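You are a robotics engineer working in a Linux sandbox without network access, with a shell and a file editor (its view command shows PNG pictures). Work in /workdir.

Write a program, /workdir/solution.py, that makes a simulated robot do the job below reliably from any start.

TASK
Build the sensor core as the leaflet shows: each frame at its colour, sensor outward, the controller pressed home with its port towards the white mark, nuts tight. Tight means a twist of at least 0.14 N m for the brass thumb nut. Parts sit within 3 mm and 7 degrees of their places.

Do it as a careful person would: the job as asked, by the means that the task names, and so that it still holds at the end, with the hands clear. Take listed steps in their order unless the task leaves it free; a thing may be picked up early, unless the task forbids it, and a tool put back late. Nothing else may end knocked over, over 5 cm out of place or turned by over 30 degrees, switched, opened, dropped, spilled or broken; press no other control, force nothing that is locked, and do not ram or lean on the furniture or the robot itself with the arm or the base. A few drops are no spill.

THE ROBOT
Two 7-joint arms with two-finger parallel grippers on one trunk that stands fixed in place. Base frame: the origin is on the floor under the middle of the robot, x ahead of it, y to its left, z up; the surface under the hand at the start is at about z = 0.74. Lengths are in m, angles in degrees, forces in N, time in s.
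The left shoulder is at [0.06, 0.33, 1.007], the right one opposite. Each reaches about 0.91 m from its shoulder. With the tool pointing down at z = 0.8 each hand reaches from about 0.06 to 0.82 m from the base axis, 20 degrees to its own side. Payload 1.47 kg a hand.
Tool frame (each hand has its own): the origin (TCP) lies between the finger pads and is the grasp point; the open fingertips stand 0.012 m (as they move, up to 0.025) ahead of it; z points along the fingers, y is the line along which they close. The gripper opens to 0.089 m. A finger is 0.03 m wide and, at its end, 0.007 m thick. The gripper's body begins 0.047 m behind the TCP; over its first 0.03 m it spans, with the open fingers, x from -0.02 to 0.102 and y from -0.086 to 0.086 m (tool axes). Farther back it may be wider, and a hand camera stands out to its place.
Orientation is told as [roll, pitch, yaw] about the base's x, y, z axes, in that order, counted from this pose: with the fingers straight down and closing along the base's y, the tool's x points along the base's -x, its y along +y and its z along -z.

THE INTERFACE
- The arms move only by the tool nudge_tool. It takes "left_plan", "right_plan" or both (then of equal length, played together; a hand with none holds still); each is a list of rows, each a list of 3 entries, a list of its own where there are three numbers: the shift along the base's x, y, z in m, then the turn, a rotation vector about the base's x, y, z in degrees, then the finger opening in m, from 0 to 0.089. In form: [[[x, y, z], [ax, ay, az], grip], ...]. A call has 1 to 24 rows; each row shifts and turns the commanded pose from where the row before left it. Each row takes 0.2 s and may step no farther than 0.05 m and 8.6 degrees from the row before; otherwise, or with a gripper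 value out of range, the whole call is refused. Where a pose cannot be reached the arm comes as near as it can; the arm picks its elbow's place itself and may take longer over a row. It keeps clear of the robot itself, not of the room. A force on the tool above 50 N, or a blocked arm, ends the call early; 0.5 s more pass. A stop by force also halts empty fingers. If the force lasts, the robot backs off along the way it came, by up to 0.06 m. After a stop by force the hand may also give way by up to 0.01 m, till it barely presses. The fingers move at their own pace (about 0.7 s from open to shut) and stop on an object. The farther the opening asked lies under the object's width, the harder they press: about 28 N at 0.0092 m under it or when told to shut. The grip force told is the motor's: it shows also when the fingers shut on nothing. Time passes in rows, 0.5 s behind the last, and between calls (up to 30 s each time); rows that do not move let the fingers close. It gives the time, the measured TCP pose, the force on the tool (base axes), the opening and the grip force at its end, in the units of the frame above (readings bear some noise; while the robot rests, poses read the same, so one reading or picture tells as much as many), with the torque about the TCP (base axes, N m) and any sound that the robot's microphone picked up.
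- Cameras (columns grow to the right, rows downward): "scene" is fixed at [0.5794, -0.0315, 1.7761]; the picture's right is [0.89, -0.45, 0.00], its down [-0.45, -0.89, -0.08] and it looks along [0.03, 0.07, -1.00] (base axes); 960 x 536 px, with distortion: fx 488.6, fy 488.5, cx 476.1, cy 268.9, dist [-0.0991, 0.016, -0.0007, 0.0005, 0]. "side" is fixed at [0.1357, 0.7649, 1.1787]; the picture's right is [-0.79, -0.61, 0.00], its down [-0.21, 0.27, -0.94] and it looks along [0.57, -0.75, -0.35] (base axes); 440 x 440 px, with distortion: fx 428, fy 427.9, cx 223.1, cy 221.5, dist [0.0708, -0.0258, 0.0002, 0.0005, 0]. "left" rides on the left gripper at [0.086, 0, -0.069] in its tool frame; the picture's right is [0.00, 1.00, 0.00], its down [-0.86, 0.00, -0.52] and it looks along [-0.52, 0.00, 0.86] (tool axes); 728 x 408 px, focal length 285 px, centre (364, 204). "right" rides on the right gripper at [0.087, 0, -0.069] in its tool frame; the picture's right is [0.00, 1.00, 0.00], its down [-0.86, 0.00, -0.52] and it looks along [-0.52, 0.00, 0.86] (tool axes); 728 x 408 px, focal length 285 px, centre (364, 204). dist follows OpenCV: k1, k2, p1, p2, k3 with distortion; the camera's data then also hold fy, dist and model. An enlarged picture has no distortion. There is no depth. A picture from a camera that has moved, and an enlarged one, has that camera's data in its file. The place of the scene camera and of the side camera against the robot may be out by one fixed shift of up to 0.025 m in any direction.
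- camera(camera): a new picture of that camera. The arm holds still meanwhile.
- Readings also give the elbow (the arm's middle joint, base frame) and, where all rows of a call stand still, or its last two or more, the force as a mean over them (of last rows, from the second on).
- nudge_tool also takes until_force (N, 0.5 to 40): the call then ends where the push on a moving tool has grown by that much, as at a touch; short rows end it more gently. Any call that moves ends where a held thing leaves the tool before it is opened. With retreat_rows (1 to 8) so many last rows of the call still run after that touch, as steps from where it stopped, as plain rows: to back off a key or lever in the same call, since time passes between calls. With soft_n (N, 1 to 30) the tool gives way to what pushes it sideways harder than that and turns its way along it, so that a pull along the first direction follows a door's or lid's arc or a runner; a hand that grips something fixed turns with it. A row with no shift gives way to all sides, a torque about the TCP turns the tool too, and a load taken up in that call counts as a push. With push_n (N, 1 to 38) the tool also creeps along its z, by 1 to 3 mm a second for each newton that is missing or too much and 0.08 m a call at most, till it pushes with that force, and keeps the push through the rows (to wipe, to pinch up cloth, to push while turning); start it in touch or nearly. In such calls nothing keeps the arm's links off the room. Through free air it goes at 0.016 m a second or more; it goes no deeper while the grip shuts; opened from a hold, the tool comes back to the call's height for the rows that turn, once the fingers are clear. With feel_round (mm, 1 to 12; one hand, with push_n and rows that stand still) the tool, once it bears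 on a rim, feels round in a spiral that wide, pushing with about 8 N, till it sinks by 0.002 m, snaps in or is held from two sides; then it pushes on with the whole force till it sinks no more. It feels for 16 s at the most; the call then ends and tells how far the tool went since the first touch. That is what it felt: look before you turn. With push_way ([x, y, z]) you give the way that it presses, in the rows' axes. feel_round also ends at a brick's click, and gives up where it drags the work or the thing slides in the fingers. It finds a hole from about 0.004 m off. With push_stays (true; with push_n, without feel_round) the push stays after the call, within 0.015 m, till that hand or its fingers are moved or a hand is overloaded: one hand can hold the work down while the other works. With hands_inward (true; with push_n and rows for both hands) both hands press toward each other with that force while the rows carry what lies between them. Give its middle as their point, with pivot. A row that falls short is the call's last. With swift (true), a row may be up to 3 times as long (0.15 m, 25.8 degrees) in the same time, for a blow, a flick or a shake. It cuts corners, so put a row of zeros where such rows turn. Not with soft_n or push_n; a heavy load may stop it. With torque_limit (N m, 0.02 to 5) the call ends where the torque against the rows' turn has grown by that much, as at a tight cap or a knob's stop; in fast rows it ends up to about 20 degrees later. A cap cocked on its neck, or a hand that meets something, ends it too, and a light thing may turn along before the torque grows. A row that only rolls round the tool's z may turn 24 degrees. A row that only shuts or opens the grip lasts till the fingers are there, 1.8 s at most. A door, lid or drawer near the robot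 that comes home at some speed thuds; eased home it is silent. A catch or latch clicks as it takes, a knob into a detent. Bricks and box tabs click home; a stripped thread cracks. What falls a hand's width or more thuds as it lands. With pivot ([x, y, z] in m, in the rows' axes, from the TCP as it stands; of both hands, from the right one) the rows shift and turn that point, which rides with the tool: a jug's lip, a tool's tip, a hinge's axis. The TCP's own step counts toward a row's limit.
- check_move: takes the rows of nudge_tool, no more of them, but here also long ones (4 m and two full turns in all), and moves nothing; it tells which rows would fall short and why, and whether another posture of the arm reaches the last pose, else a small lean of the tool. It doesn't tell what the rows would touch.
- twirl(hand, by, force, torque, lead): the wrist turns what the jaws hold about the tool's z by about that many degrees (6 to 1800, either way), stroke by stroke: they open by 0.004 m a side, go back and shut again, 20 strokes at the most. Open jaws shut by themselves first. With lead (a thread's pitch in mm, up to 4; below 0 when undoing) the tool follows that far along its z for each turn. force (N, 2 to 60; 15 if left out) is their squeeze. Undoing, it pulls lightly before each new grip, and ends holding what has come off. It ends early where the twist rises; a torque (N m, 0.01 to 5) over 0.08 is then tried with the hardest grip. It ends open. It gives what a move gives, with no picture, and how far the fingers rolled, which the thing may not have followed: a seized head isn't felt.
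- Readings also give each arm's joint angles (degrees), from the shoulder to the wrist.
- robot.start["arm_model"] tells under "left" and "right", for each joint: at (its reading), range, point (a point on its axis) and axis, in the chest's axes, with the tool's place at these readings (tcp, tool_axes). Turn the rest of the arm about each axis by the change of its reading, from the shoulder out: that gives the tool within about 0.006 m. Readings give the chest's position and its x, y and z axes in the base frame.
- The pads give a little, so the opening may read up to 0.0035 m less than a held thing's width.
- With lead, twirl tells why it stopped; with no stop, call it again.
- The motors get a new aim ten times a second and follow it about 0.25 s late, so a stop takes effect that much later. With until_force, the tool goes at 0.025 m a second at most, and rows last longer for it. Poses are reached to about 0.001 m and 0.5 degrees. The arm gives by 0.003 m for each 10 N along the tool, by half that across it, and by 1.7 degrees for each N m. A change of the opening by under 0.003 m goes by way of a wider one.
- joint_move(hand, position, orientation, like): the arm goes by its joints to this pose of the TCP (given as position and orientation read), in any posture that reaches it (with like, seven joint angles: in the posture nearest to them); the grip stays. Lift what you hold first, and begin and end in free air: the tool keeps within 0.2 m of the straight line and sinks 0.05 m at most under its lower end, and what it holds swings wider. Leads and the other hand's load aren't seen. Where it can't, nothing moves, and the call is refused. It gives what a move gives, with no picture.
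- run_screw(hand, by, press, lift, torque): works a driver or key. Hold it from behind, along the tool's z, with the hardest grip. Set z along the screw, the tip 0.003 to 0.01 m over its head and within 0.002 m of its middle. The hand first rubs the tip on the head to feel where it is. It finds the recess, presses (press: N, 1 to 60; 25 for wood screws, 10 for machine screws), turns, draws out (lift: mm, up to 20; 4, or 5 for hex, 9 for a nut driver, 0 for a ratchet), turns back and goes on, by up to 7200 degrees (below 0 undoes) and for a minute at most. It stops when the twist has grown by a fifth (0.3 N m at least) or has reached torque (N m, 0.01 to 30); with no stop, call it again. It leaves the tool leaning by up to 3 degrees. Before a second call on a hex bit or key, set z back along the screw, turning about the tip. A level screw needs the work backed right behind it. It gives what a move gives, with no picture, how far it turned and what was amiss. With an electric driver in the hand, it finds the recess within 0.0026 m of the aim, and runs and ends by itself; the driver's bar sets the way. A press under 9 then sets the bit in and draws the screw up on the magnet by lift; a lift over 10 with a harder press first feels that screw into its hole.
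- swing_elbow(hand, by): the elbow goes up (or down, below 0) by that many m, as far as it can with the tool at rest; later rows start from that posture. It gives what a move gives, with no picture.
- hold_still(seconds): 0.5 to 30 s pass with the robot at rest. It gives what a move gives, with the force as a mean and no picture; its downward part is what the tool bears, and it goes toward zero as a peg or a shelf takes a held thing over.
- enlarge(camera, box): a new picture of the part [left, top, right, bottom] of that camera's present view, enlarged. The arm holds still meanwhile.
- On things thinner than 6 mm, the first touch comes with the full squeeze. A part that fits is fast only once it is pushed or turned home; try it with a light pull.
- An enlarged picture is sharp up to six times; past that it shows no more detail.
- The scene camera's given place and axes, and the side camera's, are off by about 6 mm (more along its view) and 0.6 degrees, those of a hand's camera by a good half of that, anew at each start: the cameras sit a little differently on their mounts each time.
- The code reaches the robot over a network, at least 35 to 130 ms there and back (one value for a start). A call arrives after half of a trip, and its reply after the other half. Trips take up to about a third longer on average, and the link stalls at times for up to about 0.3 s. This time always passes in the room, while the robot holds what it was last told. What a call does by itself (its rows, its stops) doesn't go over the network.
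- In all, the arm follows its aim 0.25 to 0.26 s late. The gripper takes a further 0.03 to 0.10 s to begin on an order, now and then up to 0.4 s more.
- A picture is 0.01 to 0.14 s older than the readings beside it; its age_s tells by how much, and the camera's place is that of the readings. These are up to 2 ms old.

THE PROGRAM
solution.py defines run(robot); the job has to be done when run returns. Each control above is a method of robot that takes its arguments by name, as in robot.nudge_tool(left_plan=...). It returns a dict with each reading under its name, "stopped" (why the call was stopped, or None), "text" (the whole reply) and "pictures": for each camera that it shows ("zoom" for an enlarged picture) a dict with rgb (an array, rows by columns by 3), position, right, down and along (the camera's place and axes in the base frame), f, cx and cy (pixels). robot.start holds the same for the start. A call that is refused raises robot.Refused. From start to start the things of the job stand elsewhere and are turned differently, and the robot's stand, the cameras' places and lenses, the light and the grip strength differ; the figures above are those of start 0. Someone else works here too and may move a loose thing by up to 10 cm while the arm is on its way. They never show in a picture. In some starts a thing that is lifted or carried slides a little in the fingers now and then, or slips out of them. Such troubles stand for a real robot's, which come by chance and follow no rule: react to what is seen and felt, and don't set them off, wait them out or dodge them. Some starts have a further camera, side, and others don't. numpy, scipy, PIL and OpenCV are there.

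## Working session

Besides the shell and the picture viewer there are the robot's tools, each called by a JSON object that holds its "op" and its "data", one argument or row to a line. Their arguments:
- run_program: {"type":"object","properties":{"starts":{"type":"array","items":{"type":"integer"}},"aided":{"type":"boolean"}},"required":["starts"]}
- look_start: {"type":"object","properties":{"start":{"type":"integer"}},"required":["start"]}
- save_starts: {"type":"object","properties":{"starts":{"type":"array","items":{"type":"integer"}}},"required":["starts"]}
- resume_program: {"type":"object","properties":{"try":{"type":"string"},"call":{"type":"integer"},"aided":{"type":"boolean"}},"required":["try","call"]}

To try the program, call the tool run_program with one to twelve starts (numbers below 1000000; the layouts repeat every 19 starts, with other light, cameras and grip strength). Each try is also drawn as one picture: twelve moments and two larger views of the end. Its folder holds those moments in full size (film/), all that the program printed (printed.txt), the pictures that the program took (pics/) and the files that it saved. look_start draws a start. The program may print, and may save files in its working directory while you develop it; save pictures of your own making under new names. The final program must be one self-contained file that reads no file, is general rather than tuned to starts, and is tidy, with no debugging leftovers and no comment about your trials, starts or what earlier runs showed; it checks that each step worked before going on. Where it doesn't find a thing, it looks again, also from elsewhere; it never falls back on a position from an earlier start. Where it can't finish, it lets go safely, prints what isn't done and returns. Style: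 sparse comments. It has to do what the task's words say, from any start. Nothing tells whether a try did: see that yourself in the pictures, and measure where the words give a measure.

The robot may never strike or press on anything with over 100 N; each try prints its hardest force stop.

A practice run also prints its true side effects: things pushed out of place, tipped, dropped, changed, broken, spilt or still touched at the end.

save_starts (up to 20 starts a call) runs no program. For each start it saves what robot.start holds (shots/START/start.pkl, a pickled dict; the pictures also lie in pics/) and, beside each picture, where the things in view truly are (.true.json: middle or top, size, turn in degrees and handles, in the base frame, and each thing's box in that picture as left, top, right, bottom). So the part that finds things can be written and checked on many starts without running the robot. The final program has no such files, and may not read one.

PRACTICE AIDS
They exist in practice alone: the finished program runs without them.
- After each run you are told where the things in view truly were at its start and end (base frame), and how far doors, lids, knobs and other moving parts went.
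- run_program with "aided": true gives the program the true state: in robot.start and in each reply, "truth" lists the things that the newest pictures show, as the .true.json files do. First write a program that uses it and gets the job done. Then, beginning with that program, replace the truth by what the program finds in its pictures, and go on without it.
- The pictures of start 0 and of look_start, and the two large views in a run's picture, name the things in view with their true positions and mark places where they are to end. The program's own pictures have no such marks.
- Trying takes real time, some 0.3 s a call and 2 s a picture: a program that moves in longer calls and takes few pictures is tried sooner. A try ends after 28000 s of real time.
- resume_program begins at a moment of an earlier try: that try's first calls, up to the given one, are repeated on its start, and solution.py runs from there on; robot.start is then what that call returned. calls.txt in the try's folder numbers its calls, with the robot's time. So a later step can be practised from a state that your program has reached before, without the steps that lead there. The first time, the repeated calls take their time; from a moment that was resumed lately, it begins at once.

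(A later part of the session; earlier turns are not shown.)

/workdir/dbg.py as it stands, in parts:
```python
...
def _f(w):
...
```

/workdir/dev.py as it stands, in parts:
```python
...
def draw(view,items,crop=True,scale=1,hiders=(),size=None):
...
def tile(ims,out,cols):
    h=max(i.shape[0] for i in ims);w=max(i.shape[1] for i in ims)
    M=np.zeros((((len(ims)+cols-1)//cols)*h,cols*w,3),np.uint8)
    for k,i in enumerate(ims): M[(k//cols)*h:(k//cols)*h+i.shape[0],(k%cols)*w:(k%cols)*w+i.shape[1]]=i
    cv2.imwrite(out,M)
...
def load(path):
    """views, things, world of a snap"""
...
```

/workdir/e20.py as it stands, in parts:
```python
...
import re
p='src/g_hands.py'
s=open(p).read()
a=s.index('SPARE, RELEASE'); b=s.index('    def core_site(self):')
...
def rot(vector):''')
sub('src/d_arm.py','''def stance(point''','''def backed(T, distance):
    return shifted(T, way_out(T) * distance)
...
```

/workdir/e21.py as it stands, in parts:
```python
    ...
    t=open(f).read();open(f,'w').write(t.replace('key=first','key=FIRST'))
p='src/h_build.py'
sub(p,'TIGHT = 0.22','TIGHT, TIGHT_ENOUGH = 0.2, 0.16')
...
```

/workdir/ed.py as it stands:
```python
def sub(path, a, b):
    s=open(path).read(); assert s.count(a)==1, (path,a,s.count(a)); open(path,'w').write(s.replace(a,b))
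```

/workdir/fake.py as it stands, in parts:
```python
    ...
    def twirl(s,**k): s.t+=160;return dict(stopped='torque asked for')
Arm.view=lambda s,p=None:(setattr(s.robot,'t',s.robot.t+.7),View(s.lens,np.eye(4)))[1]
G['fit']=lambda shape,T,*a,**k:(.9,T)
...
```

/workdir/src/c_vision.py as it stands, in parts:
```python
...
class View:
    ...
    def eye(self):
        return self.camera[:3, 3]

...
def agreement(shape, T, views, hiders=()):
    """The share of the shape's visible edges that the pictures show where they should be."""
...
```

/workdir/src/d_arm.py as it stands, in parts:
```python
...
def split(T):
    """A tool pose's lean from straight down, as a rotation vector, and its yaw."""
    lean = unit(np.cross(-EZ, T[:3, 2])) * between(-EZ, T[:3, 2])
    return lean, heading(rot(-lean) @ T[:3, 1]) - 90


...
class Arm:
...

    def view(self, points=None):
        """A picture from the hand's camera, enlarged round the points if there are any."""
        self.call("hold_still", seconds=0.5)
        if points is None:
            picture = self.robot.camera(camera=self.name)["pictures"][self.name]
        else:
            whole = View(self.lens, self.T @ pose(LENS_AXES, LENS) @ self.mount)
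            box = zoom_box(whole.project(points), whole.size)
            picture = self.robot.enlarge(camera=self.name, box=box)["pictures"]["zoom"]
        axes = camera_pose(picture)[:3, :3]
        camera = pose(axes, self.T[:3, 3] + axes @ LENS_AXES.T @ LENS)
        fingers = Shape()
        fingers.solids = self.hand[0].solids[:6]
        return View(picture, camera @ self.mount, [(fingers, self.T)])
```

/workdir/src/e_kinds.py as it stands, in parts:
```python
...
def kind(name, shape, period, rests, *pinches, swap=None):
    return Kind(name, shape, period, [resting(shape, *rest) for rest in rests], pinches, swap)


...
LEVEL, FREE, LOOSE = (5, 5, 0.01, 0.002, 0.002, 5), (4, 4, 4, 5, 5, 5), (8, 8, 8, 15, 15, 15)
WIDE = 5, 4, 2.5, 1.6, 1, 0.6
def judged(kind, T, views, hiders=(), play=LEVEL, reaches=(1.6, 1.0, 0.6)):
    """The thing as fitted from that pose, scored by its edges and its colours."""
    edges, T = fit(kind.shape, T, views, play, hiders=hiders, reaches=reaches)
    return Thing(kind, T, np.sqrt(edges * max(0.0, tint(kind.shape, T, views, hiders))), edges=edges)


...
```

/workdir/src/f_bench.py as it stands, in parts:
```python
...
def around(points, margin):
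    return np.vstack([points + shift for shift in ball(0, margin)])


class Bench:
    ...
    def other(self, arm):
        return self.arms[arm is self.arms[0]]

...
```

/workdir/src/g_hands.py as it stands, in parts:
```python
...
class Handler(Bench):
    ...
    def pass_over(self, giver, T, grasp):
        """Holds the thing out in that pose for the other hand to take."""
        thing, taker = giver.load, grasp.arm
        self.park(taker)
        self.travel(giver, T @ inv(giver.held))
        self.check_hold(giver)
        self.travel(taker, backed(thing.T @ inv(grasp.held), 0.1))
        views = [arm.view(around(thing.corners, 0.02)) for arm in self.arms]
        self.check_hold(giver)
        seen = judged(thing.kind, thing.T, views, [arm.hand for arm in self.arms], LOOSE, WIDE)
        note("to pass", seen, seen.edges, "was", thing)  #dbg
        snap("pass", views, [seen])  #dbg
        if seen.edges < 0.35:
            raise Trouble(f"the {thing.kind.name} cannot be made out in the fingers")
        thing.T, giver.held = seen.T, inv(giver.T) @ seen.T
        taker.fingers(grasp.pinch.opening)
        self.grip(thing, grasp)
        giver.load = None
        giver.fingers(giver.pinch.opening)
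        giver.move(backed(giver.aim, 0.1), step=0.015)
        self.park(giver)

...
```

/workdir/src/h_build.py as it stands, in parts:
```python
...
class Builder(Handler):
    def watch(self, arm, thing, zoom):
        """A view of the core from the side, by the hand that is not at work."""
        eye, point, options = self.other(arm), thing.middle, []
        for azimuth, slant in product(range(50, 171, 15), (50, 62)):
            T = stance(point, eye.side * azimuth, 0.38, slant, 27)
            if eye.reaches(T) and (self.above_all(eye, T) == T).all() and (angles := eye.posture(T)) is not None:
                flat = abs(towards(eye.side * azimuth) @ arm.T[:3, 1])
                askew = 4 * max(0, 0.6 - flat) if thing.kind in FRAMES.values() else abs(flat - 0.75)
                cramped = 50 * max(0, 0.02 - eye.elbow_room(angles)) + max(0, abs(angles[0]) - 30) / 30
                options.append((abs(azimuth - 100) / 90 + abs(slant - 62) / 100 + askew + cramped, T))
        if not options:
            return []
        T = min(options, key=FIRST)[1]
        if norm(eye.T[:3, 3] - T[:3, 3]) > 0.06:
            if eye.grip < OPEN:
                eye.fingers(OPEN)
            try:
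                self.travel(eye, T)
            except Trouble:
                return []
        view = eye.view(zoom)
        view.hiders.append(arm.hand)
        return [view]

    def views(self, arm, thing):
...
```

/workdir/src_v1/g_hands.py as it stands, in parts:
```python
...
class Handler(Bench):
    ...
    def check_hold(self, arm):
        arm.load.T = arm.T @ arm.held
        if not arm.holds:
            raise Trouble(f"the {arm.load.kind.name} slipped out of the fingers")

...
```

{"op": "run_program", "data": {
  "starts": [0,1,2,3,4,5,6,7,8,10,11,13],
  "aided": true
}}

```text
start 0: the program ran to its end; ended at 840 s after 512 calls; force stops 0; side effects: none; picture: runs/019_start0/film.png
truly, at the start (base frame, m): core base middle [0.623, 0.12, 0.793], turned -177.0 degrees; yellow sensor frame middle [0.586, 0.371, 0.786], turned 11.0 degrees; red sensor frame middle [0.594, 0.328, 0.786], turned 11.0 degrees; green sensor frame middle [0.603, 0.285, 0.786], turned 11.0 degrees; blue sensor frame middle [0.611, 0.241, 0.786], turned 11.0 degrees; black corner post middle [0.661, -0.103, 0.79], turned -90.0 degrees; black corner post middle [0.661, -0.151, 0.79], turned -90.0 degrees; black corner post middle [0.661, -0.199, 0.79], turned -90.0 degrees; black corner post middle [0.661, -0.247, 0.79], turned -90.0 degrees; orange battery pack middle [0.654, -0.01, 0.748], turned -163.0 degrees; drive motor middle [0.766, 0.435, 0.753], turned 158.0 degrees; green deck board middle [0.772, -0.171, 0.755], turned -90.0 degrees; top frame middle [0.778, 0.292, 0.755], turned 82.0 degrees; brass thumb nut middle [0.422, -0.032, 0.746], turned 149.0 degrees; brass thumb nut middle [0.469, -0.079, 0.746], turned -30.0 degrees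; brass thumb nut middle [0.578, -0.23, 0.75], turned 151.0 degrees
truly, at the end (base frame, m): core base middle [0.505, 0.091, 0.793], turned 173.0 degrees; yellow sensor frame middle [0.586, 0.371, 0.786], turned 11.0 degrees; red sensor frame middle [0.594, 0.328, 0.786], turned 11.0 degrees; green sensor frame middle [0.603, 0.284, 0.786], turned 11.0 degrees; blue sensor frame middle [0.362, -0.141, 0.743], turned -58.0 degrees; black corner post middle [0.452, 0.051, 0.79], turned 82.0 degrees; black corner post middle [0.546, 0.038, 0.79], turned 173.0 degrees; black corner post middle [0.557, 0.131, 0.79], turned 82.0 degrees; black corner post middle [0.464, 0.143, 0.79], turned 82.0 degrees; orange battery pack middle [0.654, -0.01, 0.748], turned -163.0 degrees; drive motor middle [0.766, 0.435, 0.753], turned 158.0 degrees; green deck board middle [0.772, -0.171, 0.755], turned -90.0 degrees; top frame middle [0.778, 0.292, 0.755], turned 82.0 degrees; brass thumb nut middle [0.422, -0.032, 0.746], turned 149.0 degrees; brass thumb nut middle [0.469, -0.079, 0.746], turned -30.0 degrees; brass thumb nut middle [0.577, -0.23, 0.75], turned 150.0 degrees
Trying again: the post slipped out of the fingers.
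Trying again: the blue frame slipped out of the fingers.
Trying again: the blue frame cannot be made out in the fingers.
Trying again: the blue frame cannot be made out in the fingers.
Trying again: the blue frame cannot be made out in the fingers.
Trying again: the blue frame cannot be made out in the fingers.
Trying again: the blue frame cannot be made out in the fingers.
Trying again: the blue frame cannot be made out in the fingers.
Trying again: the blue frame cannot be made out in the fingers.
Trying again: the blue frame cannot be made out in the fingers.
Trying again: the right hand did not get there.
Also, the right hand did not get there.
Trying again: the blue frame cannot be made out in the fingers.
Trying again: the blue frame cannot be made out in the fingers.
Also, the right hand did not get there.
Stopped: trying again did not help.
Not done: blue frame, green frame

start 1: the program ran to its end; ended at 760 s after 472 calls; force stops 0; side effects: none; picture: runs/019_start1/film.png
truly, at the start (base frame, m): core base middle [0.59, -0.11, 0.793], turned -79.0 degrees; yellow sensor frame middle [0.422, 0.211, 0.786], turned 26.0 degrees; red sensor frame middle [0.442, 0.172, 0.786], turned 26.0 degrees; green sensor frame middle [0.461, 0.132, 0.786], turned 26.0 degrees; blue sensor frame middle [0.481, 0.093, 0.786], turned 26.0 degrees; black corner post middle [0.46, -0.167, 0.79], turned -98.0 degrees; black corner post middle [0.453, -0.215, 0.79], turned -98.0 degrees; black corner post middle [0.447, -0.262, 0.79], turned -98.0 degrees; black corner post middle [0.44, -0.31, 0.79], turned -98.0 degrees; orange battery pack middle [0.422, -0.02, 0.748], turned 81.0 degrees; drive motor middle [0.618, 0.012, 0.753], turned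 -180.0 degrees; green deck board middle [0.704, -0.345, 0.755], turned -94.0 degrees; top frame middle [0.62, 0.199, 0.755], turned 85.0 degrees; brass thumb nut middle [0.408, -0.16, 0.754], turned -98.0 degrees; brass thumb nut middle [0.611, -0.218, 0.746], turned -55.0 degrees; brass thumb nut middle [0.395, -0.255, 0.754], turned -98.0 degrees
truly, at the end (base frame, m): core base middle [0.529, -0.06, 0.793], turned -34.0 degrees; yellow sensor frame middle [0.422, 0.212, 0.786], turned 27.0 degrees; red sensor frame middle [0.442, 0.171, 0.786], turned 27.0 degrees; green sensor frame middle [0.46, 0.134, 0.786], turned 27.0 degrees; blue sensor frame middle [0.358, 0.316, 0.743], turned 149.0 degrees; black corner post middle [0.595, -0.047, 0.79], turned -125.0 degrees; black corner post middle [0.517, 0.006, 0.79], turned -124.0 degrees; black corner post middle [0.464, -0.072, 0.79], turned -124.0 degrees; black corner post middle [0.542, -0.124, 0.79], turned -34.0 degrees; orange battery pack middle [0.422, -0.02, 0.748], turned 81.0 degrees; drive motor middle [0.618, 0.012, 0.753], turned -180.0 degrees; green deck board middle [0.704, -0.345, 0.755], turned -94.0 degrees; top frame middle [0.62, 0.199, 0.755], turned 85.0 degrees; brass thumb nut middle [0.408, -0.16, 0.754], turned -98.0 degrees; brass thumb nut middle [0.611, -0.218, 0.746], turned -55.0 degrees; brass thumb nut middle [0.395, -0.255, 0.754], turned -98.0 degrees
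Trying again: the blue frame slipped out of the fingers.
Trying again: the fingers did not close on the blue frame.
Trying again: the blue frame cannot be made out in the fingers.
Trying again: the blue frame cannot be made out in the fingers.
Trying again: the blue frame cannot be made out in the fingers.
Trying again: the blue frame cannot be made out in the fingers.
Trying again: the blue frame cannot be made out in the fingers.
Trying again: the blue frame cannot be made out in the fingers.
Trying again: the fingers did not close on the blue frame.
Trying again: the fingers did not close on the blue frame.
Trying again: the fingers did not close on the blue frame.
Trying again: the fingers did not close on the blue frame.
Stopped: trying again did not help.
Not done: blue frame, green frame

start 2: the program ran to its end; ended at 1035 s after 476 calls; force stops 0; side effects: none; picture: runs/019_start2/film.png
truly, at the start (base frame, m): core base middle [0.541, 0.1, 0.793], turned -38.0 degrees; yellow sensor frame middle [0.496, 0.357, 0.786], turned -1.0 degrees; red sensor frame middle [0.495, 0.313, 0.786], turned -1.0 degrees; green sensor frame middle [0.494, 0.269, 0.786], turned -1.0 degrees; blue sensor frame middle [0.493, 0.225, 0.786], turned -1.0 degrees; black corner post middle [0.61, -0.098, 0.79], turned -89.0 degrees; black corner post middle [0.611, -0.146, 0.79], turned -89.0 degrees; black corner post middle [0.612, -0.194, 0.79], turned -89.0 degrees; black corner post middle [0.613, -0.242, 0.79], turned -89.0 degrees; orange battery pack middle [0.736, 0.08, 0.748], turned -20.0 degrees; drive motor middle [0.708, -0.085, 0.753], turned -171.0 degrees; green deck board middle [0.739, -0.168, 0.755], turned -62.0 degrees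; top frame middle [0.732, 0.359, 0.755], turned 79.0 degrees; brass thumb nut middle [0.473, -0.061, 0.746], turned 61.0 degrees; brass thumb nut middle [0.512, -0.176, 0.746], turned -66.0 degrees; brass thumb nut middle [0.493, -0.241, 0.746], turned -93.0 degrees
truly, at the end (base frame, m): core base middle [0.522, 0.072, 0.793], turned -69.0 degrees; yellow sensor frame middle [0.496, 0.357, 0.786], turned -1.0 degrees; red sensor frame middle [0.495, 0.313, 0.786], turned -1.0 degrees; green sensor frame middle [0.494, 0.269, 0.786], turned -1.0 degrees; blue sensor frame middle [0.493, 0.225, 0.786], turned -1.0 degrees; black corner post middle [0.583, 0.044, 0.79], turned -159.0 degrees; black corner post middle [0.549, 0.133, 0.79], turned -159.0 degrees; black corner post middle [0.461, 0.099, 0.79], turned -159.0 degrees; black corner post middle [0.495, 0.011, 0.79], turned -68.0 degrees; orange battery pack middle [0.736, 0.08, 0.748], turned -20.0 degrees; drive motor middle [0.708, -0.085, 0.753], turned -171.0 degrees; green deck board middle [0.739, -0.168, 0.755], turned -62.0 degrees; top frame middle [0.522, 0.072, 0.847], turned -69.0 degrees; brass thumb nut middle [0.473, -0.061, 0.746], turned 61.0 degrees; brass thumb nut middle [0.439, -0.138, 0.751], turned 27.0 degrees; brass thumb nut middle [0.582, 0.045, 0.841], turned -66.0 degrees
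Trying again: the fingers did not close on the top frame.
The sensor core is built.

start 3: the program ran to its end; ended at 558 s after 358 calls; force stops 0; side effects: none; picture: runs/019_start3/film.png
truly, at the start (base frame, m): core base middle [0.423, 0.124, 0.793], turned -79.0 degrees; yellow sensor frame middle [0.512, 0.404, 0.786], turned -2.0 degrees; red sensor frame middle [0.51, 0.36, 0.786], turned -2.0 degrees; green sensor frame middle [0.508, 0.316, 0.786], turned -2.0 degrees; blue sensor frame middle [0.507, 0.272, 0.786], turned -2.0 degrees; black corner post middle [0.581, -0.089, 0.79], turned -93.0 degrees; black corner post middle [0.578, -0.137, 0.79], turned -93.0 degrees; black corner post middle [0.576, -0.185, 0.79], turned -93.0 degrees; black corner post middle [0.574, -0.233, 0.79], turned -93.0 degrees; orange battery pack middle [0.481, -0.004, 0.748], turned -117.0 degrees; drive motor middle [0.557, 0.072, 0.753], turned -57.0 degrees; green deck board middle [0.732, -0.13, 0.755], turned -86.0 degrees; top frame middle [0.64, 0.347, 0.755], turned -91.0 degrees; brass thumb nut middle [0.421, -0.112, 0.746], turned -81.0 degrees; brass thumb nut middle [0.357, -0.077, 0.746], turned 173.0 degrees; brass thumb nut middle [0.416, -0.329, 0.746], turned -73.0 degrees
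truly, at the end (base frame, m): core base middle [0.423, 0.124, 0.793], turned -79.0 degrees; yellow sensor frame middle [0.512, 0.404, 0.786], turned -2.0 degrees; red sensor frame middle [0.51, 0.36, 0.786], turned -2.0 degrees; green sensor frame middle [0.508, 0.316, 0.786], turned -2.0 degrees; blue sensor frame middle [0.507, 0.272, 0.786], turned -2.0 degrees; black corner post middle [0.477, 0.086, 0.79], turned 101.0 degrees; black corner post middle [0.46, 0.178, 0.79], turned -79.0 degrees; black corner post middle [0.368, 0.161, 0.79], turned -169.0 degrees; black corner post middle [0.385, 0.069, 0.79], turned 11.0 degrees; orange battery pack middle [0.481, -0.004, 0.748], turned -117.0 degrees; drive motor middle [0.557, 0.072, 0.753], turned -57.0 degrees; green deck board middle [0.732, -0.13, 0.755], turned -86.0 degrees; top frame middle [0.64, 0.347, 0.755], turned -91.0 degrees; brass thumb nut middle [0.421, -0.112, 0.746], turned -81.0 degrees; brass thumb nut middle [0.357, -0.077, 0.746], turned 173.0 degrees; brass thumb nut middle [0.416, -0.329, 0.746], turned -73.0 degrees
Trying again: the post slipped out of the fingers.
Trying again: the post slipped out of the fingers.
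Trying again: the post slipped out of the fingers.
The sensor core is built.

start 4: the program ran to its end; ended at 937 s after 600 calls; force stops 0; side effects: none; picture: runs/019_start4/film.png
truly, at the start (base frame, m): core base middle [0.484, 0.067, 0.793], turned -154.0 degrees; yellow sensor frame middle [0.586, 0.351, 0.786], turned -28.0 degrees; red sensor frame middle [0.565, 0.312, 0.786], turned -28.0 degrees; green sensor frame middle [0.544, 0.274, 0.786], turned -28.0 degrees; blue sensor frame middle [0.523, 0.235, 0.786], turned -28.0 degrees; black corner post middle [0.619, -0.077, 0.79], turned -89.0 degrees; black corner post middle [0.621, -0.125, 0.79], turned -89.0 degrees; black corner post middle [0.622, -0.173, 0.79], turned -89.0 degrees; black corner post middle [0.623, -0.221, 0.79], turned -89.0 degrees; orange battery pack middle [0.697, -0.28, 0.748], turned -177.0 degrees; drive motor middle [0.695, 0.213, 0.753], turned 177.0 degrees; green deck board middle [0.755, -0.1, 0.755], turned -62.0 degrees; top frame middle [0.724, 0.31, 0.755], turned -96.0 degrees; brass thumb nut middle [0.413, -0.105, 0.746], turned -119.0 degrees; brass thumb nut middle [0.471, -0.197, 0.746], turned -129.0 degrees; brass thumb nut middle [0.539, -0.184, 0.75], turned 34.0 degrees
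truly, at the end (base frame, m): core base middle [0.485, 0.067, 0.793], turned -154.0 degrees; yellow sensor frame middle [0.36, 0.2, 0.743], turned 157.0 degrees; red sensor frame middle [0.463, 0.111, 0.79], turned -154.0 degrees; green sensor frame middle [0.507, 0.023, 0.79], turned 26.0 degrees; blue sensor frame middle [0.529, 0.089, 0.79], turned 116.0 degrees; black corner post middle [0.464, 0.004, 0.79], turned -154.0 degrees; black corner post middle [0.548, 0.046, 0.79], turned -153.0 degrees; black corner post middle [0.506, 0.13, 0.79], turned -151.0 degrees; black corner post middle [0.422, 0.089, 0.79], turned 26.0 degrees; orange battery pack middle [0.697, -0.28, 0.748], turned -177.0 degrees; drive motor middle [0.695, 0.213, 0.753], turned 177.0 degrees; green deck board middle [0.755, -0.1, 0.755], turned -62.0 degrees; top frame middle [0.724, 0.31, 0.755], turned -96.0 degrees; brass thumb nut middle [0.413, -0.105, 0.746], turned -119.0 degrees; brass thumb nut middle [0.471, -0.197, 0.746], turned -129.0 degrees; brass thumb nut middle [0.539, -0.185, 0.75], turned 33.0 degrees
Trying again: the yellow frame slipped out of the fingers.
Trying again: the yellow frame cannot be made out in the fingers.
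Trying again: the yellow frame cannot be made out in the fingers.
Trying again: the yellow frame cannot be made out in the fingers.
Trying again: the yellow frame cannot be made out in the fingers.
Trying again: the yellow frame cannot be made out in the fingers.
Trying again: the yellow frame cannot be made out in the fingers.
Trying again: the yellow frame cannot be made out in the fingers.
Trying again: the fingers did not close on the yellow frame.
Trying again: the fingers did not close on the yellow frame.
Trying again: the yellow frame cannot be made out in the fingers.
Trying again: the yellow frame cannot be made out in the fingers.
Stopped: trying again did not help.
Not done: yellow frame

start 5: the program ran to its end; ended at 910 s after 496 calls; force stops 0; side effects: none; picture: runs/019_start5/film.png
truly, at the start (base frame, m): core base middle [0.408, 0.136, 0.793], turned 65.0 degrees; yellow sensor frame middle [0.451, 0.419, 0.786], turned 21.0 degrees; red sensor frame middle [0.466, 0.378, 0.786], turned 21.0 degrees; green sensor frame middle [0.482, 0.337, 0.786], turned 21.0 degrees; blue sensor frame middle [0.497, 0.296, 0.786], turned 21.0 degrees; black corner post middle [0.527, -0.068, 0.79], turned -96.0 degrees; black corner post middle [0.522, -0.116, 0.79], turned -96.0 degrees; black corner post middle [0.517, -0.164, 0.79], turned -96.0 degrees; black corner post middle [0.511, -0.211, 0.79], turned -96.0 degrees; orange battery pack middle [0.698, -0.026, 0.748], turned 131.0 degrees; drive motor middle [0.737, 0.21, 0.753], turned 159.0 degrees; green deck board middle [0.681, -0.143, 0.755], turned -115.0 degrees; top frame middle [0.669, 0.361, 0.755], turned 7.0 degrees; brass thumb nut middle [0.707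, 0.149, 0.746], turned -18.0 degrees; brass thumb nut middle [0.539, 0.002, 0.746], turned -46.0 degrees; brass thumb nut middle [0.462, -0.084, 0.754], turned -53.0 degrees
truly, at the end (base frame, m): core base middle [0.408, 0.136, 0.793], turned 65.0 degrees; yellow sensor frame middle [0.451, 0.419, 0.786], turned 21.0 degrees; red sensor frame middle [0.466, 0.378, 0.786], turned 21.0 degrees; green sensor frame middle [0.482, 0.337, 0.786], turned 21.0 degrees; blue sensor frame middle [0.497, 0.296, 0.786], turned 21.0 degrees; black corner post middle [0.527, -0.068, 0.79], turned -96.0 degrees; black corner post middle [0.522, -0.116, 0.79], turned -96.0 degrees; black corner post middle [0.517, -0.164, 0.79], turned -96.0 degrees; black corner post middle [0.511, -0.211, 0.79], turned -96.0 degrees; orange battery pack middle [0.719, -0.01, 0.754], turned 145.0 degrees; drive motor middle [0.737, 0.21, 0.753], turned 159.0 degrees; green deck board middle [0.681, -0.143, 0.755], turned -115.0 degrees; top frame middle [0.669, 0.361, 0.755], turned 7.0 degrees; brass thumb nut middle [0.707, 0.149, 0.746], turned -18.0 degrees; brass thumb nut middle [0.539, 0.002, 0.746], turned -46.0 degrees; brass thumb nut middle [0.462, -0.084, 0.754], turned -53.0 degrees
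Trying again: the battery slipped out of the fingers.
Trying again: the battery is nowhere to be seen.
Trying again: the battery is nowhere to be seen.
Trying again: the battery is nowhere to be seen.
Trying again: the battery is nowhere to be seen.
Trying again: the battery is nowhere to be seen.
Stopped: the battery is nowhere to be seen.
Not done: battery, motor, deck, controller

start 6: the program ran to its end; ended at 948 s after 578 calls; force stops 0; side effects: none; picture: runs/019_start6/film.png
truly, at the start (base frame, m): core base middle [0.616, -0.027, 0.793], turned 97.0 degrees; yellow sensor frame middle [0.435, 0.25, 0.786], turned 35.0 degrees; red sensor frame middle [0.46, 0.214, 0.786], turned 35.0 degrees; green sensor frame middle [0.486, 0.177, 0.786], turned 35.0 degrees; blue sensor frame middle [0.511, 0.141, 0.786], turned 35.0 degrees; black corner post middle [0.631, -0.232, 0.79], turned -93.0 degrees; black corner post middle [0.629, -0.279, 0.79], turned -93.0 degrees; black corner post middle [0.626, -0.327, 0.79], turned -93.0 degrees; black corner post middle [0.624, -0.375, 0.79], turned -93.0 degrees; orange battery pack middle [0.415, -0.008, 0.748], turned 156.0 degrees; drive motor middle [0.655, 0.273, 0.753], turned 161.0 degrees; green deck board middle [0.757, -0.283, 0.755], turned -59.0 degrees; top frame middle [0.729, 0.147, 0.755], turned -94.0 degrees; brass thumb nut middle [0.573, -0.138, 0.746], turned 98.0 degrees; brass thumb nut middle [0.4, -0.16, 0.746], turned 117.0 degrees; brass thumb nut middle [0.574, -0.325, 0.754], turned -93.0 degrees
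truly, at the end (base frame, m): core base middle [0.57, 0.001, 0.793], turned 97.0 degrees; yellow sensor frame middle [0.435, 0.249, 0.786], turned 35.0 degrees; red sensor frame middle [0.461, 0.213, 0.786], turned 35.0 degrees; green sensor frame middle [0.36, 0.101, 0.743], turned -127.0 degrees; blue sensor frame middle [0.575, -0.049, 0.79], turned 7.0 degrees; black corner post middle [0.517, 0.041, 0.79], turned -171.0 degrees; black corner post middle [0.528, -0.052, 0.79], turned -173.0 degrees; black corner post middle [0.622, -0.04, 0.79], turned -169.0 degrees; black corner post middle [0.61, 0.053, 0.79], turned -173.0 degrees; orange battery pack middle [0.415, -0.008, 0.748], turned 156.0 degrees; drive motor middle [0.655, 0.273, 0.753], turned 161.0 degrees; green deck board middle [0.757, -0.283, 0.755], turned -59.0 degrees; top frame middle [0.729, 0.147, 0.755], turned -94.0 degrees; brass thumb nut middle [0.573, -0.138, 0.746], turned 98.0 degrees; brass thumb nut middle [0.4, -0.16, 0.746], turned 117.0 degrees; brass thumb nut middle [0.575, -0.326, 0.754], turned -93.0 degrees
Trying again: the blue frame slipped out of the fingers.
Trying again: the green frame slipped out of the fingers.
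Trying again: the green frame cannot be made out in the fingers.
Trying again: the green frame cannot be made out in the fingers.
Trying again: the green frame cannot be made out in the fingers.
Trying again: the green frame cannot be made out in the fingers.
Trying again: the green frame cannot be made out in the fingers.
Trying again: the green frame cannot be made out in the fingers.
Trying again: the green frame cannot be made out in the fingers.
Trying again: the green frame cannot be made out in the fingers.
Trying again: the green frame cannot be made out in the fingers.
Trying again: the green frame cannot be made out in the fingers.
Trying again: the green frame cannot be made out in the fingers.
Stopped: trying again did not help.
Not done: green frame

start 7: the program ran to its end; ended at 547 s after 295 calls; force stops 0; side effects: none; picture: runs/019_start7/film.png
truly, at the start (base frame, m): core base middle [0.686, 0.015, 0.793], turned -106.0 degrees; yellow sensor frame middle [0.554, 0.268, 0.786], turned 2.0 degrees; red sensor frame middle [0.555, 0.224, 0.786], turned 2.0 degrees; green sensor frame middle [0.556, 0.18, 0.786], turned 2.0 degrees; blue sensor frame middle [0.558, 0.136, 0.786], turned 2.0 degrees; black corner post middle [0.661, -0.203, 0.79], turned -90.0 degrees; black corner post middle [0.661, -0.251, 0.79], turned -90.0 degrees; black corner post middle [0.661, -0.299, 0.79], turned -90.0 degrees; black corner post middle [0.661, -0.347, 0.79], turned -90.0 degrees; orange battery pack middle [0.596, -0.46, 0.748], turned -93.0 degrees; drive motor middle [0.757, -0.17, 0.753], turned 83.0 degrees; green deck board middle [0.817, -0.283, 0.755], turned -68.0 degrees; top frame middle [0.735, 0.246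, 0.755], turned -115.0 degrees; brass thumb nut middle [0.565, -0.114, 0.746], turned 7.0 degrees; brass thumb nut middle [0.479, -0.125, 0.746], turned 173.0 degrees; brass thumb nut middle [0.589, -0.258, 0.754], turned -109.0 degrees
truly, at the end (base frame, m): core base middle [0.569, 0.0, 0.793], turned -91.0 degrees; yellow sensor frame middle [0.554, 0.268, 0.786], turned 2.0 degrees; red sensor frame middle [0.555, 0.224, 0.786], turned 2.0 degrees; green sensor frame middle [0.556, 0.18, 0.786], turned 2.0 degrees; blue sensor frame middle [0.558, 0.136, 0.786], turned 2.0 degrees; black corner post middle [0.615, -0.047, 0.79], turned 176.0 degrees; black corner post middle [0.617, 0.046, 0.79], turned 89.0 degrees; black corner post middle [0.502, -0.086, 0.749], turned 108.0 degrees; black corner post middle [0.661, -0.347, 0.79], turned -90.0 degrees; orange battery pack middle [0.596, -0.46, 0.748], turned -93.0 degrees; drive motor middle [0.757, -0.17, 0.753], turned 83.0 degrees; green deck board middle [0.817, -0.283, 0.755], turned -68.0 degrees; top frame middle [0.735, 0.246, 0.755], turned -115.0 degrees; brass thumb nut middle [0.565, -0.115, 0.746], turned 7.0 degrees; brass thumb nut middle [0.479, -0.125, 0.746], turned 173.0 degrees; brass thumb nut middle [0.589, -0.258, 0.754], turned -109.0 degrees
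Trying again: the post slipped out of the fingers.
Trying again: the post cannot be gripped where it lies.
Trying again: the post cannot be gripped where it lies.
Trying again: the post cannot be gripped where it lies.
Trying again: the post cannot be gripped where it lies.
Trying again: the post cannot be gripped where it lies.
Trying again: the post cannot be gripped where it lies.
Trying again: the post cannot be gripped where it lies.
Trying again: the post cannot be gripped where it lies.
Trying again: the post cannot be gripped where it lies.
Trying again: the post cannot be gripped where it lies.
Trying again: the post cannot be gripped where it lies.
Stopped: trying again did not help.
Not done: post, post, top frame, nut

start 8: the program ran to its end; ended at 563 s after 344 calls; force stops 0; side effects: none; picture: runs/019_start8/film.png
truly, at the start (base frame, m): core base middle [0.445, 0.084, 0.793], turned 137.0 degrees; yellow sensor frame middle [0.452, 0.378, 0.786], turned -26.0 degrees; red sensor frame middle [0.433, 0.339, 0.786], turned -26.0 degrees; green sensor frame middle [0.414, 0.299, 0.786], turned -26.0 degrees; blue sensor frame middle [0.394, 0.26, 0.786], turned -26.0 degrees; black corner post middle [0.571, -0.045, 0.79], turned -86.0 degrees; black corner post middle [0.574, -0.093, 0.79], turned -86.0 degrees; black corner post middle [0.577, -0.141, 0.79], turned -86.0 degrees; black corner post middle [0.58, -0.188, 0.79], turned -86.0 degrees; orange battery pack middle [0.717, -0.033, 0.748], turned -39.0 degrees; drive motor middle [0.554, 0.51, 0.753], turned -77.0 degrees; green deck board middle [0.69, -0.139, 0.755], turned -64.0 degrees; top frame middle [0.652, 0.298, 0.755], turned -93.0 degrees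; brass thumb nut middle [0.406, -0.115, 0.746], turned 28.0 degrees; brass thumb nut middle [0.392, -0.054, 0.746], turned -27.0 degrees; brass thumb nut middle [0.536, -0.136, 0.754], turned 162.0 degrees
truly, at the end (base frame, m): core base middle [0.445, 0.084, 0.793], turned 137.0 degrees; yellow sensor frame middle [0.452, 0.378, 0.786], turned -26.0 degrees; red sensor frame middle [0.433, 0.339, 0.786], turned -26.0 degrees; green sensor frame middle [0.414, 0.299, 0.786], turned -26.0 degrees; blue sensor frame middle [0.394, 0.26, 0.786], turned -26.0 degrees; black corner post middle [0.571, -0.045, 0.79], turned -86.0 degrees; black corner post middle [0.574, -0.093, 0.79], turned -86.0 degrees; black corner post middle [0.577, -0.141, 0.79], turned -86.0 degrees; black corner post middle [0.58, -0.188, 0.79], turned -86.0 degrees; orange battery pack middle [0.457, 0.098, 0.756], turned 137.0 degrees; drive motor middle [0.431, 0.07, 0.761], turned 137.0 degrees; green deck board middle [0.445, 0.084, 0.785], turned 137.0 degrees; top frame middle [0.652, 0.298, 0.755], turned -93.0 degrees; brass thumb nut middle [0.406, -0.115, 0.746], turned 28.0 degrees; brass thumb nut middle [0.392, -0.054, 0.746], turned -27.0 degrees; brass thumb nut middle [0.536, -0.136, 0.754], turned 162.0 degrees
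Trying again: the battery slipped out of the fingers.
Trying again: the motor slipped out of the fingers.
Trying again: the deck slipped out of the fingers.
Trying again: the controller slipped out of the fingers.
The sensor core is built.

start 10: the program ran to its end; ended at 1536 s after 769 calls; force stops 0; side effects: none; picture: runs/019_start10/film.png
truly, at the start (base frame, m): core base middle [0.569, 0.068, 0.793], turned 176.0 degrees; yellow sensor frame middle [0.452, 0.384, 0.786], turned 9.0 degrees; red sensor frame middle [0.459, 0.341, 0.786], turned 9.0 degrees; green sensor frame middle [0.466, 0.297, 0.786], turned 9.0 degrees; blue sensor frame middle [0.473, 0.254, 0.786], turned 9.0 degrees; black corner post middle [0.586, -0.108, 0.79], turned -99.0 degrees; black corner post middle [0.579, -0.155, 0.79], turned -99.0 degrees; black corner post middle [0.571, -0.203, 0.79], turned -99.0 degrees; black corner post middle [0.564, -0.25, 0.79], turned -99.0 degrees; orange battery pack middle [0.752, -0.255, 0.748], turned 147.0 degrees; drive motor middle [0.445, 0.11, 0.753], turned -175.0 degrees; green deck board middle [0.695, -0.128, 0.755], turned -120.0 degrees; top frame middle [0.661, 0.263, 0.755], turned -46.0 degrees; brass thumb nut middle [0.415, -0.109, 0.746], turned 84.0 degrees; brass thumb nut middle [0.415, -0.049, 0.746], turned -73.0 degrees; brass thumb nut middle [0.52, -0.195, 0.754], turned -99.0 degrees
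truly, at the end (base frame, m): core base middle [0.55, 0.03, 0.793], turned 176.0 degrees; yellow sensor frame middle [0.452, 0.384, 0.786], turned 9.0 degrees; red sensor frame middle [0.459, 0.341, 0.786], turned 9.0 degrees; green sensor frame middle [0.547, -0.018, 0.79], turned -4.0 degrees; blue sensor frame middle [0.599, 0.027, 0.79], turned 87.0 degrees; black corner post middle [0.5, -0.013, 0.79], turned -94.0 degrees; black corner post middle [0.594, -0.02, 0.79], turned 172.0 degrees; black corner post middle [0.6, 0.074, 0.79], turned -95.0 degrees; black corner post middle [0.506, 0.08, 0.79], turned -94.0 degrees; orange battery pack middle [0.752, -0.255, 0.748], turned 147.0 degrees; drive motor middle [0.444, 0.11, 0.753], turned -175.0 degrees; green deck board middle [0.695, -0.128, 0.755], turned -120.0 degrees; top frame middle [0.661, 0.263, 0.755], turned -46.0 degrees; brass thumb nut middle [0.415, -0.109, 0.746], turned 84.0 degrees; brass thumb nut middle [0.415, -0.049, 0.746], turned -73.0 degrees; brass thumb nut middle [0.519, -0.195, 0.754], turned -99.0 degrees
Trying again: the blue frame slipped out of the fingers.
Trying again: the blue frame is no longer where it was.
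Trying again: the blue frame is nowhere to be seen.
Trying again: the right hand did not get there.
Trying again: the right hand did not get there.
Trying again: the fingers did not close on the blue frame.
Trying again: the fingers did not close on the blue frame.
Trying again: the fingers did not close on the blue frame.
Trying again: the fingers met something beside the blue frame.
Trying again: the green frame slipped out of the fingers.
The sensor core is built.

start 11: the program ran to its end; ended at 965 s after 554 calls; force stops 0; side effects: none; picture: runs/019_start11/film.png
truly, at the start (base frame, m): core base middle [0.424, 0.057, 0.793], turned -80.0 degrees; yellow sensor frame middle [0.521, 0.362, 0.786], turned -11.0 degrees; red sensor frame middle [0.513, 0.318, 0.786], turned -11.0 degrees; green sensor frame middle [0.504, 0.275, 0.786], turned -11.0 degrees; blue sensor frame middle [0.496, 0.232, 0.786], turned -11.0 degrees; black corner post middle [0.534, -0.149, 0.79], turned -111.0 degrees; black corner post middle [0.517, -0.194, 0.79], turned -111.0 degrees; black corner post middle [0.5, -0.238, 0.79], turned -111.0 degrees; black corner post middle [0.483, -0.283, 0.79], turned -111.0 degrees; orange battery pack middle [0.742, -0.209, 0.748], turned -101.0 degrees; drive motor middle [0.604, -0.026, 0.753], turned -169.0 degrees; green deck board middle [0.616, -0.24, 0.755], turned -109.0 degrees; top frame middle [0.694, 0.213, 0.755], turned 100.0 degrees; brass thumb nut middle [0.595, -0.122, 0.746], turned 178.0 degrees; brass thumb nut middle [0.471, -0.157, 0.754], turned -7.0 degrees; brass thumb nut middle [0.452, -0.22, 0.754], turned -111.0 degrees
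truly, at the end (base frame, m): core base middle [0.425, 0.056, 0.793], turned -80.0 degrees; yellow sensor frame middle [0.521, 0.362, 0.786], turned -11.0 degrees; red sensor frame middle [0.513, 0.318, 0.786], turned -11.0 degrees; green sensor frame middle [0.504, 0.275, 0.786], turned -11.0 degrees; blue sensor frame middle [0.496, 0.232, 0.786], turned -11.0 degrees; black corner post middle [0.387, 0.002, 0.79], turned -80.0 degrees; black corner post middle [0.371, 0.095, 0.79], turned 10.0 degrees; black corner post middle [0.479, 0.017, 0.79], turned 100.0 degrees; black corner post middle [0.464, 0.11, 0.79], turned -80.0 degrees; orange battery pack middle [0.742, -0.209, 0.748], turned -101.0 degrees; drive motor middle [0.604, -0.026, 0.753], turned -169.0 degrees; green deck board middle [0.616, -0.24, 0.755], turned -109.0 degrees; top frame middle [0.426, 0.056, 0.847], turned 10.0 degrees; brass thumb nut middle [0.595, -0.122, 0.746], turned 178.0 degrees; brass thumb nut middle [0.48, -0.153, 0.754], turned -7.0 degrees; brass thumb nut middle [0.46, -0.216, 0.754], turned -111.0 degrees
Trying again: the post slipped out of the fingers.
Trying again: the post cannot be gripped where it lies.
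Trying again: the fingers met something beside the post.
Trying again: the post slipped out of the fingers.
Trying again: the fingers met something beside the post.
Trying again: the fingers met something beside the post.
Trying again: the fingers met something beside the post.
Trying again: the top frame slipped out of the fingers.
Trying again: the nut is not tight.
The sensor core is built.

start 13: the program ran to its end; ended at 948 s after 584 calls; force stops 0; side effects: none; picture: runs/019_start13/film.png
truly, at the start (base frame, m): core base middle [0.497, 0.036, 0.793], turned -132.0 degrees; yellow sensor frame middle [0.497, 0.362, 0.786], turned 6.0 degrees; red sensor frame middle [0.501, 0.318, 0.786], turned 6.0 degrees; green sensor frame middle [0.506, 0.275, 0.786], turned 6.0 degrees; blue sensor frame middle [0.51, 0.231, 0.786], turned 6.0 degrees; black corner post middle [0.579, -0.123, 0.79], turned -86.0 degrees; black corner post middle [0.582, -0.171, 0.79], turned -86.0 degrees; black corner post middle [0.586, -0.219, 0.79], turned -86.0 degrees; black corner post middle [0.59, -0.267, 0.79], turned -86.0 degrees; orange battery pack middle [0.663, -0.34, 0.748], turned -48.0 degrees; drive motor middle [0.708, -0.096, 0.753], turned 21.0 degrees; green deck board middle [0.698, -0.208, 0.755], turned -106.0 degrees; top frame middle [0.64, 0.274, 0.755], turned -85.0 degrees; brass thumb nut middle [0.358, -0.012, 0.746], turned -58.0 degrees; brass thumb nut middle [0.454, -0.151, 0.746], turned 73.0 degrees; brass thumb nut middle [0.545, -0.204, 0.754], turned -73.0 degrees
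truly, at the end (base frame, m): core base middle [0.529, -0.005, 0.793], turned -159.0 degrees; yellow sensor frame middle [0.497, 0.362, 0.786], turned 6.0 degrees; red sensor frame middle [0.501, 0.318, 0.786], turned 6.0 degrees; green sensor frame middle [0.417, -0.184, 0.75], turned -77.0 degrees; blue sensor frame middle [0.575, 0.013, 0.79], turned 111.0 degrees; black corner post middle [0.502, -0.066, 0.79], turned -69.0 degrees; black corner post middle [0.59, -0.032, 0.79], turned -69.0 degrees; black corner post middle [0.556, 0.056, 0.79], turned -161.0 degrees; black corner post middle [0.469, 0.022, 0.79], turned -71.0 degrees; orange battery pack middle [0.663, -0.34, 0.748], turned -48.0 degrees; drive motor middle [0.708, -0.096, 0.753], turned 21.0 degrees; green deck board middle [0.698, -0.208, 0.755], turned -106.0 degrees; top frame middle [0.64, 0.274, 0.755], turned -85.0 degrees; brass thumb nut middle [0.358, -0.012, 0.746], turned -58.0 degrees; brass thumb nut middle [0.454, -0.151, 0.746], turned 73.0 degrees; brass thumb nut middle [0.544, -0.205, 0.754], turned -73.0 degrees
Trying again: the green frame slipped out of the fingers.
Trying again: the green frame cannot be made out in the fingers.
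Trying again: the green frame cannot be made out in the fingers.
Trying again: the green frame cannot be made out in the fingers.
Trying again: the green frame cannot be made out in the fingers.
Trying again: the green frame cannot be made out in the fingers.
Trying again: the green frame cannot be made out in the fingers.
Trying again: the green frame cannot be made out in the fingers.
Trying again: the green frame cannot be made out in the fingers.
Trying again: the green frame cannot be made out in the fingers.
Trying again: the green frame slipped out of the fingers.
Trying again: the green frame slipped out of the fingers.
Stopped: trying again did not help.
Not done: green frame, red frame
```

```bash
cd /workdir; sed -n '/==== step blue/,$p' runs/019_start0/log.txt | cut -c1-200 | head -42; ls runs/019_start0 | grep pass | head -3
```

```text
452 #296 [real 795 cpu 48] ==== step blue frame
461 #300   snap k031_wide
468 #303 located <blue frame (609.6,243.9,786.4|10.8 t91.2) s0.82> from [<blue frame (610.1,244.6,785.7|-169.2 t88.5) s0.64>] was <blue frame (610.5,243.7,785.7|-169.2 t88.5) s0.60>
468 #303   snap k032_close
468 #303   off [51.5 162.4 -3.6] 82.4 1.83
468 #303 grasp left 9 0 w2 (609.7,242.8,838.6|-169.2 t178.8)
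478 #307 before pick 0.627 [0.18 -0.65 -0.00]
478 #307   snap k033_pick
486 #313 at grasp [-0.00 0.00 0.00] [0.26 0.05 -0.04] [-0.20 0.20 -0.80]
487 #314 gripped 2 [0.60 0.60 0.70]
489 #315 lifted 2 [0.10 -0.60 -0.50]
494 #318 DROPPED [1 0] 0.0001
494 #318 TROUBLE the blue frame slipped out of the fingers
502 #324   snap k034_wide
513 #327 located <blue frame (623.9,207.0,741.3|-12.0 t171.5) s0.42> from [<blue frame (625.2,226.7,742.7|86.0 t180.0) s0.44> <blue frame (622.1,207.0,742.7|71.3 t180.0) s0.39> <blue frame (579.9,175.
513 #327   snap k035_close
520 #334 noticed <blue frame (617.0,202.7,742.7|-79.2 t180.0) s0.77>
542 #337   snap k037_wide
546 #340 located <blue frame (617.9,200.2,754.6|11.0 t159.6) s0.88> from [<blue frame (620.3,202.7,742.7|99.4 t180.0) s0.66>] was <blue frame (617.0,202.7,742.7|-79.2 t180.0) s0.77>
546 #340   snap k038_close
546 #340   off [59.5 119.9 -36.1] 93 -2.07
546 #340 grasp left 77 0 w8.3 (581.3,193.1,780.6|101.0 t179.7)
560 #344 before pick 0.665 [-0.21 0.23 0.00]
560 #344   snap k039_pick
570 #348 at grasp [0.00 -0.00 0.01] [0.20 0.02 -0.13] [-0.20 0.20 2.5]
571 #349 gripped 8.2 [-0.10 -0.20 0.60]
573 #350 lifted 8.2 [0.30 -0.40 -0.80]
583 #357 to pass <blue frame (449.7,-100.2,950.5|0.1 t145.4) s0.00> 0 was <blue frame (449.7,-100.2,950.5|0.1 t145.4) s0.88>
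583 #357   snap k040_pass
583 #357 TROUBLE the blue frame cannot be made out in the fingers
590 #361 lifted 8.2 [0.00 -0.70 0.00]
597 #367 to pass <blue frame (449.6,-100.2,950.1|0.1 t145.4) s0.00> 0 was <blue frame (449.6,-100.2,950.1|0.1 t145.4) s0.88>
597 #367   snap k041_pass
597 #367 TROUBLE the blue frame cannot be made out in the fingers
604 #371 lifted 8.2 [0.00 0.00 -1.00]
611 #377 to pass <blue frame (449.7,-100.0,949.8|0.1 t145.4) s0.00> 0 was <blue frame (449.7,-100.0,949.8|0.1 t145.4) s0.88>
611 #377   snap k042_pass
611 #377 TROUBLE the blue frame cannot be made out in the fingers
619 #381 lifted 8.2 [-0.40 0.50 -0.90]
625 #387 to pass <blue frame (449.6,-100.1,950.6|0.1 t145.4) s0.00> 0 was <blue frame (449.6,-100.1,950.6|0.1 t145.4) s0.88>
625 #387   snap k043_pass
625 #387 TROUBLE the blue frame cannot be made out in the fingers
k040_pass.jpg
k040_pass.pkl
k041_pass.jpg
```

```bash
cd /workdir && python3 - <<'EOF'
from ed import sub
sub('src/g_hands.py','''        views = [arm.view(around(thing.corners, 0.02)) for arm in self.arms]
        self.check_hold(giver)
        seen = judged(thing.kind, thing.T, views, [arm.hand for arm in self.arms], LOOSE, WIDE)
''','''        views = [arm.view(around(thing.corners, 0.02), self.other(arm).hand) for arm in self.arms]
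        self.check_hold(giver)
        seen = judged(thing.kind, thing.T, views, (), LOOSE, WIDE)
''')
sub('src/d_arm.py','def view(self, points=None):','def view(self, points=None, *hiders):')
sub('src/d_arm.py','[(fingers, self.T)])','[(fingers, self.T), *hiders])')
sub('src/h_build.py','''        view = eye.view(zoom)
        view.hiders.append(arm.hand)
        return [view]
''','''        return [eye.view(zoom, arm.hand)]
''')
sub('fake.py','Arm.view=lambda s,p=None:','Arm.view=lambda s,p=None,*h:')
EOF
cat > t27.py <<'EOF'
from dev import *
from dev import _f
ims=[]
for s in (0,1,4,6,13,10):
    fs=sorted(glob.glob(f'runs/019_start{s}/k*_pass.pkl'))
    for f in fs[:1]+fs[-1:]:
        views,things,world=load(f);t=things[0]
        g=judged(t.kind,t.T,views,(),LOOSE,WIDE)
        tr=[x for x in pickle.load(open(f,'rb'))['truth'] if t.kind.name.split()[0] in x['name'] and 'sensor' in x['name']]
        print(f[9:],_f(t.T),_f(g),round(g.edges,2),[round(agreement(t.kind.shape,g.T,[v]),2) for v in views],tr and tr[0]['centre'])
        if f==fs[0]: ims+=[draw(v,[g.body],crop=False,size=(360,204)) for v in views]
tile(ims,'v/a.png',4)
EOF
python3 t27.py
```

```text
start0/k040_pass.pkl (449.7,-100.2,950.5|0.1 t145.4) <blue frame (449.8,-100.2,950.8|0.2 t144.3) s0.71> 0.73 [np.float64(0.76), np.float64(0.59)] [0.45, -0.102, 0.949]
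start0/k052_pass.pkl (449.0,101.2,950.3|-180.0 t135.3) <blue frame (449.0,98.8,950.6|-179.9 t135.5) s0.60> 0.45 [np.float64(0.45), np.float64(0.44)] [0.449, 0.101, 0.951]
start1/k037_pass.pkl (449.4,-100.1,949.9|-180.0 t27.7) <blue frame (450.2,-100.8,948.2|-179.5 t27.8) s0.74> 0.74 [np.float64(0.75), np.float64(0.68)] [0.45, -0.099, 0.95]
start1/k042_pass.pkl (449.6,-100.6,950.0|-180.0 t27.7) <blue frame (450.5,-101.6,948.4|-179.5 t27.7) s0.75> 0.74 [np.float64(0.73), np.float64(0.72)] [0.45, -0.099, 0.95]
start4/k047_pass.pkl (450.2,-100.1,950.1|179.8 t34.1) <yellow frame (450.0,-97.8,950.3|-179.8 t33.4) s0.78> 0.77 [np.float64(0.83), np.float64(0.55)] [0.45, -0.097, 0.952]
start4/k064_pass.pkl (450.2,-100.2,949.9|179.8 t45.2) <yellow frame (450.1,-100.2,950.1|179.8 t45.7) s0.85> 0.82 [np.float64(0.85), np.float64(0.68)] [0.45, -0.099, 0.952]
start6/k041_pass.pkl (450.6,99.7,949.4|-0.0 t139.9) <green frame (449.9,99.3,949.5|-0.1 t140.1) s0.68> 0.7 [np.float64(0.74), np.float64(0.56)] [0.451, 0.098, 0.947]
start6/k057_pass.pkl (449.8,100.4,949.6|-0.1 t135.0) <green frame (449.4,101.1,950.0|-0.9 t137.4) s0.00> 0.45 [np.float64(0.54), np.float64(0.36)] [0.449, 0.098, 0.948]
start13/k038_pass.pkl (450.0,-100.4,949.6|0.1 t135.0) <green frame (449.5,-98.4,950.7|1.2 t133.9) s0.44> 0.4 [np.float64(0.38), np.float64(0.42)] [0.45, -0.099, 0.952]
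start13/k049_pass.pkl (449.8,-100.0,949.8|-0.0 t134.9) <green frame (449.6,-101.3,946.0|-2.8 t133.8) s0.03> 0.57 [np.float64(0.66), np.float64(0.47)] [0.45, -0.104, 0.944]
start10/k066_pass.pkl (450.5,-100.7,950.6|-7.4 t46.1) <blue frame (449.5,-99.3,950.2|-7.1 t46.4) s0.80> 0.75 [np.float64(0.75), np.float64(0.74)] [0.45, -0.101, 0.951]
start10/k077_pass.pkl (457.5,-90.7,942.1|-4.4 t137.2) <green frame (459.0,-94.7,944.2|0.1 t135.3) s0.45> 0.4 [np.float64(0.24), np.float64(0.8)] [0.45, -0.102, 0.948]
```

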